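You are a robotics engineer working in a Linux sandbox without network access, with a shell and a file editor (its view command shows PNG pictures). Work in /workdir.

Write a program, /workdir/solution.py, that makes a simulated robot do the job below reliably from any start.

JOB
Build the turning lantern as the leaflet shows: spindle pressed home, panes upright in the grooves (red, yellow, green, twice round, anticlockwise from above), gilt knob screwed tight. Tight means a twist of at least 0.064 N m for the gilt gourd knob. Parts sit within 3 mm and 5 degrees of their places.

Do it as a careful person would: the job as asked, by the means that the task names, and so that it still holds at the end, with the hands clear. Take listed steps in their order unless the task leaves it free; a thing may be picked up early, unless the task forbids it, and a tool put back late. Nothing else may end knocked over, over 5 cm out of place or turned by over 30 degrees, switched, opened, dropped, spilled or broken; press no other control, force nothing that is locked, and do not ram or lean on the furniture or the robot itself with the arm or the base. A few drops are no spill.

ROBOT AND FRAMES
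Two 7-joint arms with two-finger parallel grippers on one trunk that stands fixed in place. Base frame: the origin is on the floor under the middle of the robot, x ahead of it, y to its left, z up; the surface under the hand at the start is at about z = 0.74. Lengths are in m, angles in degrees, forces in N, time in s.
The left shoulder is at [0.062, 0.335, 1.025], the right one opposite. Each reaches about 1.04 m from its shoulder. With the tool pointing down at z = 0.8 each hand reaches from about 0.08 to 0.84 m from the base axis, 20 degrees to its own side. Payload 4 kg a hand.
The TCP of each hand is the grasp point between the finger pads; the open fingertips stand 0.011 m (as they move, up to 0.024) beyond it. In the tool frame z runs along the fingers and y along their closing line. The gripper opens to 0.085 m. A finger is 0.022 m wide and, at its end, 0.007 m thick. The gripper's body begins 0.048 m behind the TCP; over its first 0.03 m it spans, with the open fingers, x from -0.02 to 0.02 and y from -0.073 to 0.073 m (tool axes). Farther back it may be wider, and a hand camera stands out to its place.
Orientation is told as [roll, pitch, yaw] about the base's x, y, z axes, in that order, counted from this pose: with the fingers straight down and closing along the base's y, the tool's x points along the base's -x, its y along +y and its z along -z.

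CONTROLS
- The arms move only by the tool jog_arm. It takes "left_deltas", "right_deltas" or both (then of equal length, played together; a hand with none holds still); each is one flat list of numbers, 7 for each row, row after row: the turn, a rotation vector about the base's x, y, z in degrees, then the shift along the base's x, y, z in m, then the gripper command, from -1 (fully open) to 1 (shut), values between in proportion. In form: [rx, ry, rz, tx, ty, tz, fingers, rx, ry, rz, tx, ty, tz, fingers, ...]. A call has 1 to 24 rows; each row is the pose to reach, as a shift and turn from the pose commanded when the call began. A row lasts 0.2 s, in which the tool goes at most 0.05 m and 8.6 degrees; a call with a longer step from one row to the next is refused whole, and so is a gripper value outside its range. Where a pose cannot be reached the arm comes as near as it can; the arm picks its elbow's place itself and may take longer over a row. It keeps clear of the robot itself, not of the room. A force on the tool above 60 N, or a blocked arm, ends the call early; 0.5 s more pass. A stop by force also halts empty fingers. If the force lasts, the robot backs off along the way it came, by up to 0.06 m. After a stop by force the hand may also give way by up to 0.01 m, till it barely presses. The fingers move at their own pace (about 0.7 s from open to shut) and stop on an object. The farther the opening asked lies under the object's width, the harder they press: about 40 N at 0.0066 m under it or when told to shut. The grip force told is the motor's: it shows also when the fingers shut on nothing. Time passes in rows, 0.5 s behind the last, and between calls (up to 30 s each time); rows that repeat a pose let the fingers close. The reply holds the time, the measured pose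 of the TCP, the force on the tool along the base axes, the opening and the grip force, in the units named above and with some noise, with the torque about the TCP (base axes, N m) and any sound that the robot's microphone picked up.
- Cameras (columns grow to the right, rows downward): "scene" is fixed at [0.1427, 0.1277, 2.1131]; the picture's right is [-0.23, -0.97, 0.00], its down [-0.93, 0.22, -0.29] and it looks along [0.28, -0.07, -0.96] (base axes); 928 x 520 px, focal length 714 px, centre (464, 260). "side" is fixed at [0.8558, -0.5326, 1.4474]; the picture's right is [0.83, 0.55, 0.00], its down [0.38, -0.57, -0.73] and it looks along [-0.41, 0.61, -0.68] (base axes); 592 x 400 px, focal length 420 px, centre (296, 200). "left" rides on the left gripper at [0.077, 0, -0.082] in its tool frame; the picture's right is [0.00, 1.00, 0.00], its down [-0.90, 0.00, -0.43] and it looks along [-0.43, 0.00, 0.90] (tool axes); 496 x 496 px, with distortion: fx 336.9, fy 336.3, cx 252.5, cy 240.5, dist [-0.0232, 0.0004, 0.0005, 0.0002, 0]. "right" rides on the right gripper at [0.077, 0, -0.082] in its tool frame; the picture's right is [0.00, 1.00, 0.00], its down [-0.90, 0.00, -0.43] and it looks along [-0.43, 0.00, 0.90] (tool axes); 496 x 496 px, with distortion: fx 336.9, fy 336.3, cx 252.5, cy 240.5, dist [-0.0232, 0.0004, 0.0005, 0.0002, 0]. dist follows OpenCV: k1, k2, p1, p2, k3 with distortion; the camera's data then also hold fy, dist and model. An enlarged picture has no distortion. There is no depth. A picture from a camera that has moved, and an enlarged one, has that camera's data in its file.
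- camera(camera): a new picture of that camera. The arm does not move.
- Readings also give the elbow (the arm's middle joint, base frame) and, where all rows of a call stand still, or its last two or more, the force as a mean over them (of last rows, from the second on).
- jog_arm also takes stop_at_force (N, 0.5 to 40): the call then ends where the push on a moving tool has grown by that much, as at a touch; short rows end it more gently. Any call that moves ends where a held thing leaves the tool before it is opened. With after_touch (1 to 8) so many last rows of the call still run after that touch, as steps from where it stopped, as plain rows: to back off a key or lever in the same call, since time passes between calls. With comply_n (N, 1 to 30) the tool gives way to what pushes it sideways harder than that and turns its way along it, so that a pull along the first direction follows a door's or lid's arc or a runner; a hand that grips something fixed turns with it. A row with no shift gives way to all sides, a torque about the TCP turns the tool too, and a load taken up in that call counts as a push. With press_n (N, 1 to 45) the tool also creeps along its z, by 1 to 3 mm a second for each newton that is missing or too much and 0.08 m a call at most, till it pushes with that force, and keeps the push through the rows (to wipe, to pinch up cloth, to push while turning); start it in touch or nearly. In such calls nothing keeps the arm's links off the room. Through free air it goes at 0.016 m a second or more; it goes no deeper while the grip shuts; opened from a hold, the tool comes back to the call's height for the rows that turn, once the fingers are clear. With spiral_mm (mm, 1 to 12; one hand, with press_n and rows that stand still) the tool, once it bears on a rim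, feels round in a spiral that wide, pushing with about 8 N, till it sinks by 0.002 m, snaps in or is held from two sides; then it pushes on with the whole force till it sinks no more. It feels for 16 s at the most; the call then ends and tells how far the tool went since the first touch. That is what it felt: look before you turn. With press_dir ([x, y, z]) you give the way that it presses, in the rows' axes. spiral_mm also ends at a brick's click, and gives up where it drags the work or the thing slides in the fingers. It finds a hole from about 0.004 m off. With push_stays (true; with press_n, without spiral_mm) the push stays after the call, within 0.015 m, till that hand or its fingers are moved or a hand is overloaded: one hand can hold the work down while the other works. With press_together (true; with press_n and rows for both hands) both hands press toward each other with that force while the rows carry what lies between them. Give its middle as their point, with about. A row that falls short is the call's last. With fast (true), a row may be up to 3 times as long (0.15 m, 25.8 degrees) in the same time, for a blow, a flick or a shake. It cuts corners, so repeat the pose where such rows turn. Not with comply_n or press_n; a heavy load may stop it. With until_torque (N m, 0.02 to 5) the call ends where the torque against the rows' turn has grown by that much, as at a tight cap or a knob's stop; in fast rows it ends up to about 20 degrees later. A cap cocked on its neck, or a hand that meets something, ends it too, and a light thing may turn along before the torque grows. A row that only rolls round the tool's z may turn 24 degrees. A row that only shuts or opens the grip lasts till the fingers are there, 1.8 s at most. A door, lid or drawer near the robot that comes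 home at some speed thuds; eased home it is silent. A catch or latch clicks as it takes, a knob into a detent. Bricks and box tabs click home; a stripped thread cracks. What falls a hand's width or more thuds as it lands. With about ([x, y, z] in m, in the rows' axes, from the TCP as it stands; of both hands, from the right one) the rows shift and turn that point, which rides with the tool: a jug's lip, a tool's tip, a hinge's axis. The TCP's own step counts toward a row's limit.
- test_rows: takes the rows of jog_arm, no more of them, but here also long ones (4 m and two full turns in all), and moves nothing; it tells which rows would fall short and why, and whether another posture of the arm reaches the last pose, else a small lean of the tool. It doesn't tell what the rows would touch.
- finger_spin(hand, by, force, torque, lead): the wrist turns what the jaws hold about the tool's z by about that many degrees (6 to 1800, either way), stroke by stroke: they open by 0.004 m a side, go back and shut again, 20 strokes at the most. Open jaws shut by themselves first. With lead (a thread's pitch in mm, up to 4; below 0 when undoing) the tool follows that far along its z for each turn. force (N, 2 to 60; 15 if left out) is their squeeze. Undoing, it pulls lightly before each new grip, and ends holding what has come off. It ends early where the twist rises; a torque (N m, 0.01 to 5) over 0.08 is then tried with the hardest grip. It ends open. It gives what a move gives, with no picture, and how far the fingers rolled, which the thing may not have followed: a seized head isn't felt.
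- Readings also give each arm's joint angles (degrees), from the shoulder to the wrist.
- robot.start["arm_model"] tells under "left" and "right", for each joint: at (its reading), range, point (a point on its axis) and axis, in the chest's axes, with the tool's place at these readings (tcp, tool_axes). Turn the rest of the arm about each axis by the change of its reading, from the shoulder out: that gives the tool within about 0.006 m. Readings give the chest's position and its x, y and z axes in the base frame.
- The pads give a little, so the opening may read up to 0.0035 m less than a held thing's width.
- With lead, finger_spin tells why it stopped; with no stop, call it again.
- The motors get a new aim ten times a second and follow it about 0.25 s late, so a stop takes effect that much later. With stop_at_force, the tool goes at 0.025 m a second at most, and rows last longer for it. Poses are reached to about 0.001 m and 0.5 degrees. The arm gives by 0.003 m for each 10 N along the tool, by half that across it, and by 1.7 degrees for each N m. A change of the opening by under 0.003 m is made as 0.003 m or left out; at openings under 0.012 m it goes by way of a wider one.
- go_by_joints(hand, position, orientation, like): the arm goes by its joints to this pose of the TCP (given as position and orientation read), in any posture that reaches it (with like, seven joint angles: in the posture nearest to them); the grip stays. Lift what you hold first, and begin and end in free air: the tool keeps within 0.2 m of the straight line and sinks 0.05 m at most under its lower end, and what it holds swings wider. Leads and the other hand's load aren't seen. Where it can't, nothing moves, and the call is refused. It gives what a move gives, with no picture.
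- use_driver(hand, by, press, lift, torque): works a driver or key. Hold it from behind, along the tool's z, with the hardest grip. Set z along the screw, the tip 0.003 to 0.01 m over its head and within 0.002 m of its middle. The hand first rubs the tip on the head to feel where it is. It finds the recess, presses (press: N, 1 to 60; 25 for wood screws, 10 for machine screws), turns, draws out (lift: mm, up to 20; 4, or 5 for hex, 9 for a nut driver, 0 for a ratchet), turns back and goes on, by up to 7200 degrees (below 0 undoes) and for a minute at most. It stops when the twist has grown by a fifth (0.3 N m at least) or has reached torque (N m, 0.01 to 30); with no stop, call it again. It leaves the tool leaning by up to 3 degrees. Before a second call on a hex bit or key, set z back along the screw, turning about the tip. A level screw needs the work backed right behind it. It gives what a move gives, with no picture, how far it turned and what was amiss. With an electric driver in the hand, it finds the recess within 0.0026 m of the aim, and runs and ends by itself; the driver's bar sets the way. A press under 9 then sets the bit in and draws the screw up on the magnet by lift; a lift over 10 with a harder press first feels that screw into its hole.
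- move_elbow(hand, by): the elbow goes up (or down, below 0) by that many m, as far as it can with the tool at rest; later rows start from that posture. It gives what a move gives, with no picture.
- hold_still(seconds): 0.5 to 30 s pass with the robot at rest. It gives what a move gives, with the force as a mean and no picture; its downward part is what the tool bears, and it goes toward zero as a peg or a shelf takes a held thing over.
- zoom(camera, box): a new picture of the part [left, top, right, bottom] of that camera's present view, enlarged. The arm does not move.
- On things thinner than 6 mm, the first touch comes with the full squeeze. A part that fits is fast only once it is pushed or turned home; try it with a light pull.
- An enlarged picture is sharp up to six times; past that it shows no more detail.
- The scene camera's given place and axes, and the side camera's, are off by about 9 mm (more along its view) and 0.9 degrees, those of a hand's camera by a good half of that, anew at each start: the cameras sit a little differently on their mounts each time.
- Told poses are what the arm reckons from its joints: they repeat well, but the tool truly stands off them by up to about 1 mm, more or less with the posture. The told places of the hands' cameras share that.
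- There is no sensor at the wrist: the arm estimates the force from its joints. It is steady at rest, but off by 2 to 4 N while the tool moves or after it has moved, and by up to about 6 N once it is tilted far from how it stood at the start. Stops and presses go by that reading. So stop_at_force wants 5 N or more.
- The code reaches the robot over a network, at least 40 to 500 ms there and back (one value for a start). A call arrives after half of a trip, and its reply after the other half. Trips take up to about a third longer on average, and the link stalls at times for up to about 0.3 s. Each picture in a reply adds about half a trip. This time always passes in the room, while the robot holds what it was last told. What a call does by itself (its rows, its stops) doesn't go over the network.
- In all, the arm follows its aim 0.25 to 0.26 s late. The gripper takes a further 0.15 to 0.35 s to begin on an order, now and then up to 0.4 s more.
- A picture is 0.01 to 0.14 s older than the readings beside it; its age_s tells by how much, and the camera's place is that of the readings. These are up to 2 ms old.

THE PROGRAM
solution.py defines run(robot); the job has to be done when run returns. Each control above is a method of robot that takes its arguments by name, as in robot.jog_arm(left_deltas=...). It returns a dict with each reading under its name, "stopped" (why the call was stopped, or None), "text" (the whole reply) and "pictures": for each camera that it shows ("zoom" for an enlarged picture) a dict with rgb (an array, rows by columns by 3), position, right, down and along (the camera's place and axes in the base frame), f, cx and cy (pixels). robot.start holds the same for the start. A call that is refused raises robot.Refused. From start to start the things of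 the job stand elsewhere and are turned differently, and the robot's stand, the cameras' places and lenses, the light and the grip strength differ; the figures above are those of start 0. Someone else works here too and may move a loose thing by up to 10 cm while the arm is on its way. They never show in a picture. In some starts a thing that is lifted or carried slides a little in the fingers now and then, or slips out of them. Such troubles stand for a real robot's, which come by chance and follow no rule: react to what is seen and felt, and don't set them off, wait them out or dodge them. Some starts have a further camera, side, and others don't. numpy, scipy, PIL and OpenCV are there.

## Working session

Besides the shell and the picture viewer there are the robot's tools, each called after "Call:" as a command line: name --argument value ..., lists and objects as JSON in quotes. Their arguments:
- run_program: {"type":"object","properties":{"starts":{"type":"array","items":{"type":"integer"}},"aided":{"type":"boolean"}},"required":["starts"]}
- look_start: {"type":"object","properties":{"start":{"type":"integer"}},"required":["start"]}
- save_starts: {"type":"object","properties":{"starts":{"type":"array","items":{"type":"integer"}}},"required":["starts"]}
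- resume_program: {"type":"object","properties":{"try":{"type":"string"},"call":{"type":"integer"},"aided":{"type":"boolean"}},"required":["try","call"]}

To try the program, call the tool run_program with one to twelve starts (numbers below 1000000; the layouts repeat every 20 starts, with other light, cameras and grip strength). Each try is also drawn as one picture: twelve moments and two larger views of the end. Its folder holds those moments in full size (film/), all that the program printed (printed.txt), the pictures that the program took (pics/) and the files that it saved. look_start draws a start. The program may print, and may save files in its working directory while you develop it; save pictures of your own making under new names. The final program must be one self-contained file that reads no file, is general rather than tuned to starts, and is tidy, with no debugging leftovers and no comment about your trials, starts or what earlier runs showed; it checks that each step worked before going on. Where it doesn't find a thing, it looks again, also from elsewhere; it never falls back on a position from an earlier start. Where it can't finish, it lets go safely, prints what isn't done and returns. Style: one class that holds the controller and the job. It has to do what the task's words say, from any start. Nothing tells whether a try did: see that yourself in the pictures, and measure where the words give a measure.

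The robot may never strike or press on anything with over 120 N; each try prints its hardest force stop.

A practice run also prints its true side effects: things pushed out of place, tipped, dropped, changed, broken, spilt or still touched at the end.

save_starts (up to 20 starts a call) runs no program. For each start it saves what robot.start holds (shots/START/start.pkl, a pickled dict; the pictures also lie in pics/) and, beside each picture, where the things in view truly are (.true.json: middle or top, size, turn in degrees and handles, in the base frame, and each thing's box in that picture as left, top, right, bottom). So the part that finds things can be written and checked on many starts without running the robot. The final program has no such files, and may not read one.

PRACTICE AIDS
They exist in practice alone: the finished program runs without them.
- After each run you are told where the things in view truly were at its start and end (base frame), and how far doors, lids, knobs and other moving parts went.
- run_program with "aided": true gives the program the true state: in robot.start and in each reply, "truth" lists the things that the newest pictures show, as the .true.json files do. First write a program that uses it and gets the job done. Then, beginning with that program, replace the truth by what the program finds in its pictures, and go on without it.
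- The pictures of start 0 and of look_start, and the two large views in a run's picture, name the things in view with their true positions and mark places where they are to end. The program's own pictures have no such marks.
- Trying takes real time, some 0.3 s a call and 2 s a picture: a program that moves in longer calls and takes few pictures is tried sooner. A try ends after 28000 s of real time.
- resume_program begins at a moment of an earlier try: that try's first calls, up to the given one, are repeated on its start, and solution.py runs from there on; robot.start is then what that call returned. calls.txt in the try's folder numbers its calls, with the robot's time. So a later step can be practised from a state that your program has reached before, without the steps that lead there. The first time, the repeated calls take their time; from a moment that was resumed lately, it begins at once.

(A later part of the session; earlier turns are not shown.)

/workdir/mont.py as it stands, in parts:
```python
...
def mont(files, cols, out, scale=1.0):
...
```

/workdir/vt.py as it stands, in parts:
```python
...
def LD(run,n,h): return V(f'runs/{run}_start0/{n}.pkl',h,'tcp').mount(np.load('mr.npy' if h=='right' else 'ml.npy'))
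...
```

View /workdir/v/a.png

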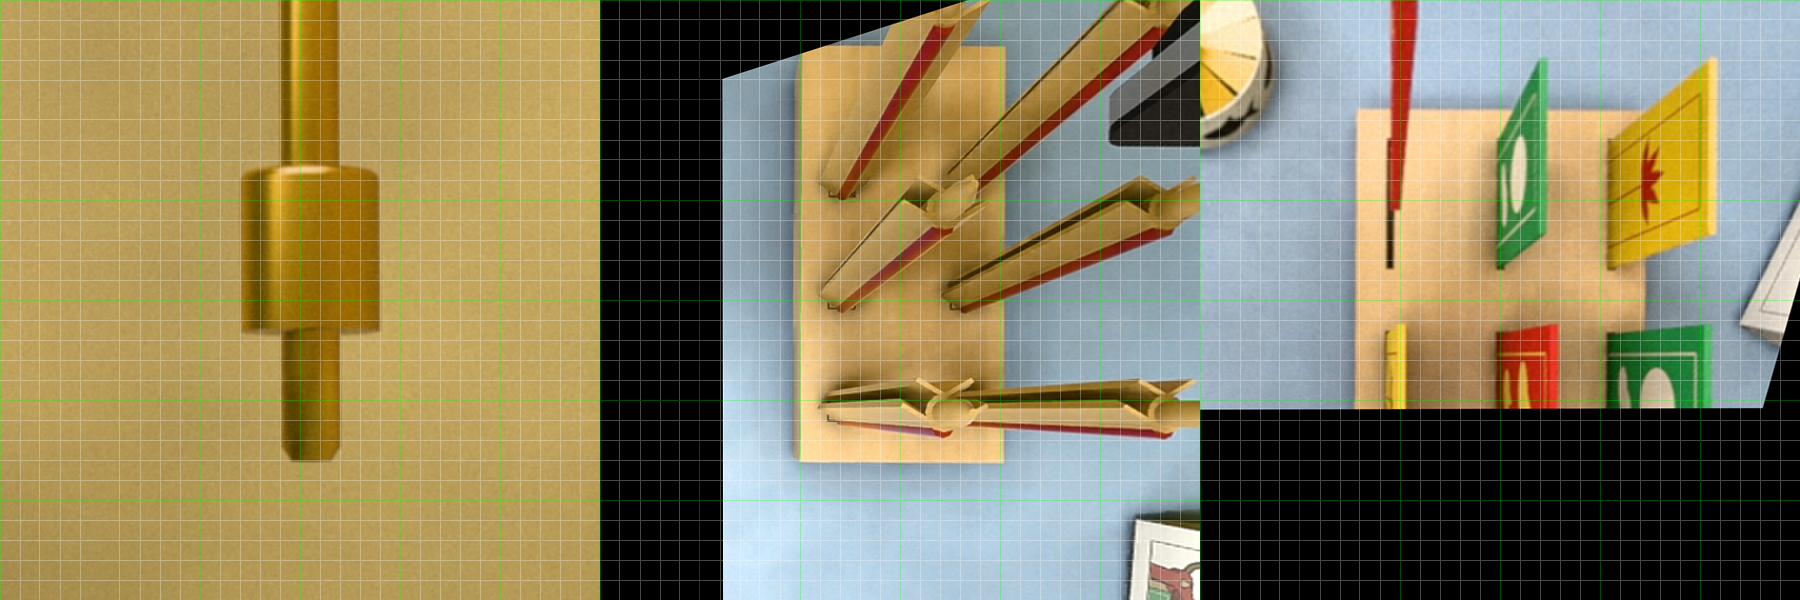

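```bash
mkdir -p /workdir/src; cd /workdir; cat > src/a_geometry.py <<'E'
"""Builds the turning lantern with two arms.

Every part has a small model of convex pieces. Colour maps tell roughly where a part is; the
model's edges are then fitted to enlarged hand-camera pictures: on the table, in the fingers
and in the lantern. Lengths are in m (the models' in mm), angles in degrees. A hand's frame has
its origin at the TCP, z up along the fingers, y along their closing line and the camera at -x.
"""
from types import SimpleNamespace as Record

import cv2
import numpy as np
from scipy.ndimage import map_coordinates
from scipy.optimize import least_squares
from scipy.spatial import ConvexHull
from scipy.spatial.transform import Rotation

MM = 1e-3
UP = np.array([0.0, 0.0, 1.0])


# ---------------------------------------------------------------- poses

def pose(xyz=(0, 0, 0), rpy=(0, 0, 0)):
    """A 4 x 4 pose from a position and [roll, pitch, yaw]."""
    frame = np.eye(4)
    frame[:3, :3] = Rotation.from_euler("xyz", rpy, degrees=True).as_matrix()
    frame[:3, 3] = xyz
    return frame


def shift(x=0.0, y=0.0, z=0.0):
    return pose((x, y, z))


def spin(yaw):
    return pose(rpy=(0, 0, yaw))


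def twist(step):
    """Poses from rows of [shift, rotation vector in degrees]."""
    step = np.asarray(step, float)
    frames = np.zeros(step.shape[:-1] + (4, 4))
    frames[..., :3, :3] = Rotation.from_rotvec(step[..., 3:], degrees=True).as_matrix()
    frames[..., :3, 3] = step[..., :3]
    frames[..., 3, 3] = 1
    return frames


def inv(frame):
    return np.linalg.inv(frame)


def apply(frame, points):
    return np.asarray(points) @ frame[:3, :3].T + frame[:3, 3]


def unit(vectors):
    return vectors / np.maximum(np.linalg.norm(vectors, axis=-1, keepdims=True), 1e-12)


def turn_of(frame):
    """The rotation vector of a pose, in degrees."""
    return Rotation.from_matrix(frame[:3, :3]).as_rotvec(degrees=True)


def yaw_of(frame):
    return np.degrees(np.arctan2(frame[1, 0] - frame[0, 1], frame[0, 0] + frame[1, 1]))


def lean_of(frame):
    return np.degrees(np.arccos(np.clip(frame[2, 2], -1, 1)))


def level(frame):
    return pose(frame[:3, 3], (0, 0, yaw_of(frame)))


def wrap(angle, period=360.0):
    return (angle + period / 2) % period - period / 2


def apart(a, b):
    """The distance of two poses, seen from above."""
    return float(np.linalg.norm(a[:2, 3] - b[:2, 3]))


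# ---------------------------------------------------------------- models of the parts

def block(x, y, z, turn=0.0):
    return apply(spin(turn), [(i, j, k) for i in x for j in y for k in z])


def lathe(profile, sides=32, at=(0, 0), turn=0.0):
    """The corners of a round piece from its (radius, height) profile."""
    angles = np.radians(turn + np.arange(sides) * 360 / sides)
    return np.array([(at[0] + r * np.cos(a), at[1] + r * np.sin(a), z)
                     for r, z in profile for a in angles])


def model(pieces, loops=(), covers=()):
    """A model from convex pieces, closed lines on upward faces, and pieces that only hide."""
    planes, edges = [], []
    for index, corners in enumerate(list(pieces) + list(covers)):
        corners = np.asarray(corners, float) * MM
        hull = ConvexHull(corners)
        planes.append(np.unique(hull.equations.round(7), axis=0))
        if index >= len(pieces):
            continue
        for face, others in enumerate(hull.neighbors):
            for k, other in enumerate(others):
                a, b = hull.equations[face, :3], hull.equations[other, :3]
                if other > face and a @ b < 0.99999:
                    edges.append([*corners[np.delete(hull.simplices[face], k)], a, b])
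    for loop in loops:
        loop = np.asarray(loop, float) * MM
        edges += [[a, b, UP, -UP] for a, b in zip(loop, np.roll(loop, 1, axis=0))]
    return Record(planes=planes, edges=np.array(edges).reshape(-1, 4, 3))


def joined(parts):
    """One model from (model, pose) pairs."""
    planes, edges = [], []
    for shape, frame in parts:
        planes += [p @ inv(frame) for p in shape.planes]
        edges.append(shape.edges @ frame[:3, :3].T)
        edges[-1][:, :2] += frame[:3, 3]
    return Record(planes=planes, edges=np.concatenate(edges))


def polar(radius, angle):
    return radius * np.cos(np.radians(angle)), radius * np.sin(np.radians(angle))


def post_pieces():
    pieces = [np.vstack([block((-2.7, 2.7), (-4.7, 4.7), (0,)), block((-4, 4), (-6, 6), (2.3, 20))]),
              lathe([(5.05, 20), (5.05, 133)], 12), lathe([(3, 21), (3, 132.5)], 8, (4, 0)),
              lathe([(3.5, 133), (3.5, 139), (1.1, 145)], 16)]
    for groove in (120, -120):
        for side in (1, -1):
            wall, lip = (1.85 * side, 3.85 * side), (3.35 * side, 4.55 * side)
            pieces.append(block((2, 10.75), wall, (20, 125), groove))
            pieces.append(np.vstack([block((2, 10.75), wall, (125,), groove),
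                                     block((2, 10.75), lip, (133,), groove)]))
    return pieces


def finger_reach(opening):
    """How far the fingertips stand beyond the TCP at this opening."""
    return 0.0242 - 0.05715 * (1 - np.sqrt(1 - ((opening - 0.012) / 0.1143) ** 2))


def fingers(opening):
    """What the fingers hide, in the hand's frame."""
    half, tip = opening / 2 / MM, -finger_reach(opening) / MM
    covers = []
    for turn in (0, 180):
        covers += [block((-12, 12), (half - 0.2, half + 8.5), (tip - 1, tip + 39), turn),
                   block((-9, 9), (half + 7, half + 15), (tip + 4, tip + 45), turn),
                   block((-21, 21), (min(half, 12) - 0.5, 75), (tip + 38, 70), turn)]
    return model([], covers=covers)


CORNERS = [30 + 60 * k for k in range(6)]
RING_TOPS = [lathe([(r, 21)], 48, polar(30, a)) for a in (0, 120, 240) for r in (19.3, 21.6)]
BUSH_TOP = [lathe([(r, 30)], 24) for r in (4.3, 7.95)]
MOUTHS = [apply(spin(a), [(70.6, -6.35, 36), (79.4, -6.35, 36), (79.4, 6.35, 36), (70.6, 6.35, 36)])
          for a in CORNERS]
WALLS = ([block((60.3, 69.5), (-30, 30), (14, 35.6), a + 30) for a in CORNERS]
         + [block((65.7, 84.4), (-11.4, 11.4), (14, 36), a) for a in CORNERS])
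BUSH = lathe([(7.95, 14), (7.95, 30)], 24)
PLATE = lathe([(102, 0.5), (102, 11.5), (98.3, 14.7)], 6, turn=30)
SHAPES = {
    "base": model([PLATE] + WALLS, RING_TOPS + BUSH_TOP + MOUTHS, [BUSH]),
    "marks": model([], RING_TOPS + BUSH_TOP + MOUTHS, WALLS + [BUSH]),
    "tea light": model([lathe([(18, 0.3), (18, 17.6), (17.6, 18)], 48),
                        lathe([(3, 18), (4.5, 22), (4.3, 26), (2.5, 31.5), (0.5, 35)], 16)]),
    "spindle": model([lathe([(2.2, 0), (3, 2), (3, 13)]), lathe([(7, 13), (7, 28.5), (6.5, 29)]),
                      lathe([(3, 29), (3, 85), (1, 89)])]),
    "wheel": model([lathe([(9.5, 34), (9.5, 56), (9, 56.5)]), lathe([(40, 0.3), (40, 35)], 64)]),
    "post": model(post_pieces()),
    "pane": model([block((-32, 32), (-1.5, 1.5), (0, 108))]),
    "roof": model([block((59.3, 72.4), (-30, 30), (0.3, 7.4), a + 30) for a in CORNERS]
                  + [lathe([(12.5, 0.3), (12.5, 8.2)], 24, polar(75.06, a)) for a in CORNERS]
                  + [lathe([(12.6, 20), (12.6, 44)]), lathe([(2.9, 44), (2.9, 53), (2.2, 54)], 16)],
                  [lathe([(4.15, 8.25)], 16, polar(75.06, a)) for a in CORNERS]),
    "knob": model([lathe([(10.5, 0), (13.5, 4), (13.5, 13.5), (7, 19.5)]),
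                   lathe([(7, 19.5), (8.7, 25.5), (5, 32), (0.7, 36.5)])]),
}

# Places in the racks (the rows nearest to the robot first) and in the lantern.
POST_SLOTS = [pose((x * MM, y * MM, 6 * MM), (0, 0, -90)) for x in (-30, 30) for y in (-55, 0, 55)]
SPINDLE_SLOT = shift(0, 105 * MM, 12 * MM)
PANE_SLOTS = [pose((x * MM, y * MM, 4 * MM), (0, 0, 90)) for x in (-55, 0, 55) for y in (48, -48)]
SHAPES["post rack"] = model([block((-50.3, 50.3), (-80, 125), (0.5, 25))])
SHAPES["pane rack"] = model([block((-71.5, 71.5), (-95.5, 95.5), (0.5, 22))])
SEATS = {
    "tea light": [spin(a) @ shift(30 * MM, 0, 15 * MM) for a in (0, 120, 240)],
    "spindle": [shift(0, 0, 17 * MM)],
    "wheel": [shift(0, 0, 54 * MM)],
    "post": [spin(a) @ shift(75.06 * MM, 0, 16 * MM) for a in CORNERS],
    "pane": [spin(a + 30) @ shift(65 * MM, 0, 35.6 * MM) @ spin(90) for a in CORNERS],
    "roof": [shift(0, 0, 149 * MM)],
    "knob": [shift(0, 0, 193 * MM)],
}


# ---------------------------------------------------------------- fitting models to pictures

def project(view, points):
    local = apply(inv(view.frame), points)
    return view.centre + view.f * local[..., :2] / np.maximum(local[..., 2:], 1e-3)


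def hidden(points, eye, shape, frame):
    """Which points the pieces of a model hide from the eye."""
    back = inv(frame)
    points, eye = apply(back, points), apply(back, eye)
    length = np.linalg.norm(eye - points, axis=1)
    result = np.zeros(len(points), bool)
    for planes in shape.planes:
        start = points @ planes[:, :3].T + planes[:, 3] + 0.06 * MM
        slope = planes[:, :3] @ eye + planes[:, 3] + 0.06 * MM - start
        cut = -start / np.where(np.abs(slope) < 1e-12, 1e-12, slope)
        enter = np.where(slope <= -1e-12, cut, 0).max(axis=1, initial=0)
        leave = np.where(slope > -1e-12, cut, 1).min(axis=1, initial=1)
        result |= (leave - enter) * length > 0.2 * MM
    return result


def outline(view, shape, frame, others=(), count=500):
    """Points along the model's edges that a view shows, with their directions and weights."""
    a, b, n1, n2 = shape.edges.transpose(1, 0, 2)
    sight = apply(inv(frame), view.frame[:3, 3]) - (a + b) / 2
    front1, front2 = (n1 * sight).sum(1) > 0, (n2 * sight).sum(1) > 0
    rim = front1 != front2
    keep = rim | (front1 & front2 & ((n1 * n2).sum(1) < 0.6))
    a, b, weight = a[keep], b[keep], np.where(rim[keep], 1.0, 0.6)
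    span = np.linalg.norm(project(view, apply(frame, a)) - project(view, apply(frame, b)), axis=1)
    marks = np.concatenate([[0], np.cumsum(np.minimum(span, 1500))])
    along = np.arange(0.5, marks[-1], max(2.0, marks[-1] / (4 * count)))
    edge = np.searchsorted(marks, along) - 1
    share = (along - marks[edge]) / (marks[edge + 1] - marks[edge])
    points = a[edge] + (b - a)[edge] * share[:, None]
    world = apply(frame, points)
    pixels = project(view, world)
    size = np.array(view.rgb.shape[1::-1])
    seen = np.flatnonzero(((pixels > 3) & (pixels < size - 4)).all(1))
    for cover, place in [(shape, frame), *others, *view.covers]:
        seen = seen[~hidden(world[seen], view.frame[:3, 3], cover, place)]
    seen = seen[np.linspace(0, len(seen) - 1, min(count, len(seen))).astype(int)]
    return points[seen], unit(b - a)[edge[seen]], weight[edge[seen]]


def normals(view, frame, points, directions):
    """The pixels of edge points, and the edges' normals in the picture."""
    pixels = project(view, apply(frame, points))
    along = unit(project(view, apply(frame, points + 1e-4 * directions)) - pixels)
    return pixels, along[:, ::-1] * (-1, 1)


def gradients(view):
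    """The colour gradients of a picture, and the size of one that counts as an edge."""
    if "gradients" not in view.cache:
        smooth = cv2.GaussianBlur(np.sqrt(view.rgb.astype(np.float32) + 10) * 22, (0, 0), 0.9)
        gx, gy = cv2.Sobel(smooth, -1, 1, 0) / 8, cv2.Sobel(smooth, -1, 0, 1) / 8
        grain = np.percentile(np.sqrt((gx ** 2 + gy ** 2).sum(2)), 40)
        view.cache["gradients"] = gx, gy, 2.5 + 2 * grain
    return view.cache["gradients"]


def edge_map(view, blur):
    """Edge strength for eight directions, spread over some pixels."""
    if "edges" not in view.cache:
        gx, gy, floor = gradients(view)
        xx, xy, yy = (gx * gx).sum(2), (gx * gy).sum(2), (gy * gy).sum(2)
        angle = 0.5 * np.arctan2(2 * xy, xx - yy)
        strength = (xx + yy) / (xx + yy + floor ** 2)
        view.cache["edges"] = [(strength * np.cos(angle - k * np.pi / 8) ** 24).astype(np.float32)
                               for k in range(8)]
    radius = int(2 ** round(np.log2(np.clip(blur, 1, 32))))
    if radius not in view.cache:
        disc = cv2.getStructuringElement(cv2.MORPH_RECT, (2 * (radius // 2) + 1,) * 2)
        view.cache[radius] = np.stack([
            cv2.GaussianBlur(cv2.dilate(cv2.blur(layer, (3, 3)), disc), (0, 0), 0.7 * radius)
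            for layer in view.cache["edges"]])
    return view.cache[radius]


def nearest_edges(view, pixels, across, reach):
    """For each point, the offset and the strength of the best edge along its normal."""
    gx, gy, floor = gradients(view)
    offsets = np.arange(-reach - 1, reach + 1.01, 0.5)
    grid = (pixels[:, None] + across[:, None] * offsets[:, None]).astype(np.float32)
    sx, sy = (cv2.remap(g, grid[..., 0], grid[..., 1], cv2.INTER_CUBIC) for g in (gx, gy))
    nx, ny = across[:, 0, None, None], across[:, 1, None, None]
    power = np.linalg.norm(sx * nx + sy * ny, axis=2)
    square = power > 1.8 * np.linalg.norm(sy * nx - sx * ny, axis=2)
    before, here, after = power[:, :-2], power[:, 1:-1], power[:, 2:]
    strength = here ** 2 / (here ** 2 + floor ** 2) * (here >= before) * (here > after) * square[:, 1:-1]
    best = (strength * np.exp(-(offsets[1:-1] / reach) ** 2)).argmax(1)
    rows = np.arange(len(best))
    before, here, after = before[rows, best], here[rows, best], after[rows, best]
    fraction = 0.5 * (before - after) / np.minimum(before - 2 * here + after, -1e-6)
    return offsets[best + 1] + 0.5 * np.clip(fraction, -1, 1), strength[rows, best]


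def search(view, shape, frame, spread, axes, others):
    """A few promising steps from a guessed pose, by ever finer sampling of the edge maps."""
    points, directions, weight = outline(view, shape, frame, others, 200)
    if len(points) < 12:
        return np.zeros((1, 6))
    random = np.random.default_rng(1)
    local, toward = inv(axes) @ frame, inv(view.frame) @ axes
    points = apply(local, points)
    directions = directions @ local[:3, :3].T

    def pictured(steps, where):
        frames = toward @ twist(steps)
        seen = where @ frames[:, :3, :3].transpose(0, 2, 1) + frames[:, None, :3, 3]
        return view.centre + view.f * seen[..., :2] / np.maximum(seen[..., 2:], 1e-3)

    moved = np.linalg.norm(pictured(np.diag(spread), points) - pictured(np.zeros((1, 6)), points), axis=2)
    pixels_per_spread = np.maximum(moved.mean(1), 1e-6)
    blur = 1.0
    while np.prod(np.maximum(1, pixels_per_spread / blur)) > 700:
        blur *= 2
    steps = random.uniform(-1, 1, (2500, 6)) * spread
    steps[0] = 0
    size = np.array(view.rgb.shape[1::-1]) - 1
    while True:
        pixels = pictured(steps, points)
        along = pictured(steps, points + 1e-4 * directions) - pixels
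        bins = np.round(np.arctan2(along[..., 0], -along[..., 1]) * 8 / np.pi).astype(int) % 8
        at = np.clip(np.round(pixels), 0, size).astype(int)
        score = edge_map(view, blur)[bins, at[..., 1], at[..., 0]] @ weight / weight.sum()
        order = np.argsort(-score * (1 - 0.02 * ((steps / np.maximum(spread, 1e-9)) ** 2).mean(1)))
        picked, room = [], np.ones(len(steps), bool)
        for index in order[:600]:
            if room[index] and len(picked) < (4 if blur <= 1 else 12):
                picked.append(index)
                room &= np.abs(pixels[:, ::10] - pixels[index, ::10]).max(2).mean(1) > 1.5 * blur
        if blur <= 1:
            return steps[picked]
        jitter = np.minimum(spread, 1.3 * blur * spread / pixels_per_spread)
        steps = np.vstack([steps[picked], np.repeat(steps[picked], 1500 // len(picked), axis=0)])
        steps[len(picked):] += random.normal(0, 0.6, (len(steps) - len(picked), 6)) * jitter
        steps = np.clip(steps, -1.2 * spread, 1.2 * spread)
        blur /= 2


def matches(view, frame, samples, reach):
    """Edge points of a model with the places, normals and weights of the edges found for them."""
    points, directions, weight = samples
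    pixels, across = normals(view, frame, points, directions)
    offset, strength = nearest_edges(view, pixels, across, reach)
    return Record(points=points, pixels=pixels + across * offset[:, None], across=across,
                  weight=weight * strength, offset=offset, full=weight.sum())


def misfit(view, frame, match):
    return ((project(view, apply(frame, match.points)) - match.pixels) * match.across).sum(1)


def refine(views, shape, frame, spread, axes, others, step):
    """Draws a model onto the nearest edges; gives its pose and the share of edges that agree."""
    free, local = np.flatnonzero(spread), inv(axes) @ frame
    step, used = step.copy(), []
    for stage, reach in enumerate((3.0, 3.0, 2.5, 2.0, 2.0, 2.0)):
        place = axes @ twist(step) @ local
        if stage % 3 == 0:
            used = [(view, outline(view, shape, place, others)) for view in views]
            used = [(view, samples) for view, samples in used if len(samples[0]) >= 12]
        if not used:
            return Record(pose=place, support=0.0, step=step, shown=0)
        found = [(view, matches(view, place, samples, reach)) for view, samples in used]

        def errors(at):
            return np.concatenate([misfit(view, axes @ twist(at) @ local, m) for view, m in found])

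        error = errors(step)
        weight = np.concatenate([m.weight / m.full for _, m in found])
        support = float(weight @ np.exp(-(error / 1.5) ** 2) / len(found))
        if len(free):
            slope = np.stack([(errors(step + 1e-3 * spread * np.eye(6)[k]) - error) / 1e-3 for k in free], 1)
            weight = 150 * weight / (1 + (error / (0.4 * reach)) ** 2)
            prior = 6 * np.eye(len(free))
            step[free] -= spread[free] * np.linalg.solve(
                slope.T @ (slope * weight[:, None]) + prior,
                slope.T @ (error * weight) + prior @ (step[free] / spread[free]))
    return Record(pose=axes @ twist(step) @ local, support=support, step=step,
                  shown=sum(len(m.points) for _, m in found))


def fit(views, shape, frame, spread, axes=None, others=()):
    """Fits a model near a guessed pose.

    spread says how far it may be off along and about the given axes (its own, if there are
    none), in mm and degrees; others are the (model, pose) pairs that may hide it.
    """
    spread = np.array(spread, float) * (MM, MM, MM, 1, 1, 1)
    axes = frame if axes is None else axes
    starts = search(views[0], shape, frame, spread, axes, others) if spread.any() else np.zeros((1, 6))
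    fits = [refine(views, shape, frame, spread, axes, others, step) for step in starts]
    return max(fits, key=lambda f: f.support - 0.01 * ((f.step / np.maximum(spread, 1e-9)) ** 2).sum())
E
cat > dev.py <<'E'
import pickle,time
def draw(view,items,name=None):
    im=view.rgb[...,::-1].copy(); im=cv2.resize(im,None,fx=1,fy=1)
    for shape,frame,others in items:
        s=outline(view,shape,frame,others)
        if len(s[0])<3: continue
        m=matches(view,frame,s,2.0); px=project(view,apply(frame,s[0]))
        for p,w,o in zip(px,m.weight/s[2],m.offset):
            cv2.circle(im,(int(round(p[0]*16)),int(round(p[1]*16))),14,(0,255,0) if w>.4 and abs(o)<1.2 else (255,0,255),-1,cv2.LINE_AA,4)
    if name: cv2.imwrite(name,im)
    return im
def show(T): return '['+' '.join(f'{v:.2f}' for v in T[:3,3]*1000)+' | '+' '.join(f'{v:.2f}' for v in Rotation.from_matrix(T[:3,:3]).as_euler('xyz',degrees=True))+']'
E
cat > t1.py <<'E'
exec(open('src/a_geometry.py').read()); exec(open('dev.py').read())
import vt; from mont import mont
def W(run,n,h):
    v=vt.LD(run,n,h); F=np.eye(4); F[:3,:3]=v.R; F[:3,3]=v.p; H=pose(v.r[h+'_position'],v.r[h+'_orientation'])
    return Record(rgb=v.rgb,frame=F,f=v.f,centre=v.c0,cache={},covers=[(fingers(v.r[h+'_opening']),H)],hand=H)
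ims=[]
def T(v,kind,guess,spread,axes=None,others=(),rel=False):
    t=time.time(); f=fit([v],SHAPES[kind],guess,spread,axes,others); print(kind,show(inv(v.hand)@f.pose if rel else f.pose),'sup %.2f'%f.support,f.shown,'t %.2f'%(time.time()-t)); ims.append(draw(v,[(SHAPES[kind],f.pose,others)]))
T(W('003','base1','left'),'base',pose((.49,.0,.74),(0,0,3)),(15,15,1,0,0,10))
T(W('003','roof0','left'),'roof',pose((.385,.335,.74),(0,0,-5)),(15,15,1,0,0,10))
T(W('004','tea0','right'),'tea light',pose((.295,-.005,.74)),(8,8,0,0,0,0))
T(W('004','wheel0','right'),'wheel',pose((.39,-.21,.74)),(10,10,0,0,0,0))
g=pose((.36,-.066,.7535),(0,-90,5)); T(W('004','knob2','right'),'knob',g,(8,8,0,0,0,20),level(shift(.345,-.067,.7535)))
T(W('004','pre','left'),'post',pose((.582,.246,.746),(0,0,-88)),(4,4,.5,1,1,5),pose((.582,.246,.87)))
v=W('004','grip','left'); T(v,'post',pose((.582,.246,.748),(0,0,-90)),(4,1.5,4,1.5,4,3),v.hand,rel=True)
v=W('004','held1','left'); T(v,'post',v.hand@pose((0,-.002,-.126),(0,0,90)),(4,1.5,4,1.5,4,3),v.hand,rel=True)
v=W('007','sp_held','left'); T(v,'spindle',v.hand@pose((0,0,-.092)),(4,1,4,1,4,0),v.hand,rel=True)
v=W('007','wh_held','right'); T(v,'wheel',v.hand@pose((0,0,-.063)),(4,1,4,1,4,0),v.hand,rel=True)
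v=W('007','pa_pre','right'); T(v,'pane',pose((.52,-.246,.744),(0,0,112)),(4,4,.5,3,.5,4))
v=W('007','pa_held','right'); T(v,'pane',v.hand@pose((0,0,-.108)),(4,1,4,1,4,1),v.hand,rel=True)
mont(ims,4,'v/a.png',.95)
E
python3 t1.py
```

```text
base [482.64 6.83 740.18 | 0.00 0.00 -2.92] sup 0.82 500 t 0.53
roof [390.47 328.90 740.43 | 0.00 0.00 -10.48] sup 0.67 500 t 0.49
tea light [291.76 -8.66 740.00 | 0.00 0.00 0.00] sup 0.59 500 t 0.38
wheel [396.79 -214.69 740.00 | 0.00 0.00 0.00] sup 0.65 500 t 0.33
knob [361.63 -68.94 753.50 | -0.09 -90.00 0.00] sup 0.56 478 t 0.44
post [584.43 245.17 745.89 | -0.36 0.43 -90.71] sup 0.40 500 t 0.33
post [13.43 0.80 -126.70 | -5.06 -0.31 89.14] sup 0.38 500 t 0.36
post [-0.38 1.93 -125.16 | 0.17 -0.81 89.58] sup 0.38 500 t 0.36
spindle [-0.22 -0.11 -92.45 | -0.17 0.16 -0.00] sup 0.81 323 t 0.37
wheel [-0.36 0.37 -63.08 | 0.19 0.51 0.00] sup 0.70 500 t 0.33
pane [518.14 -246.64 743.94 | 1.66 -0.07 112.28] sup 0.77 500 t 0.39
pane [2.60 -0.42 -109.39 | -0.35 -1.00 -0.30] sup 0.77 281 t 0.30/workdir/t1.py:13: UserWarning: Gimbal lock detected. Setting third angle to zero since it is not possible to uniquely determine all angles.
  g=pose((.36,-.066,.7535),(0,-90,5)); T(W('004','knob2','right'),'knob',g,(8,8,0,0,0,20),level(shift(.345,-.067,.7535)))
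```

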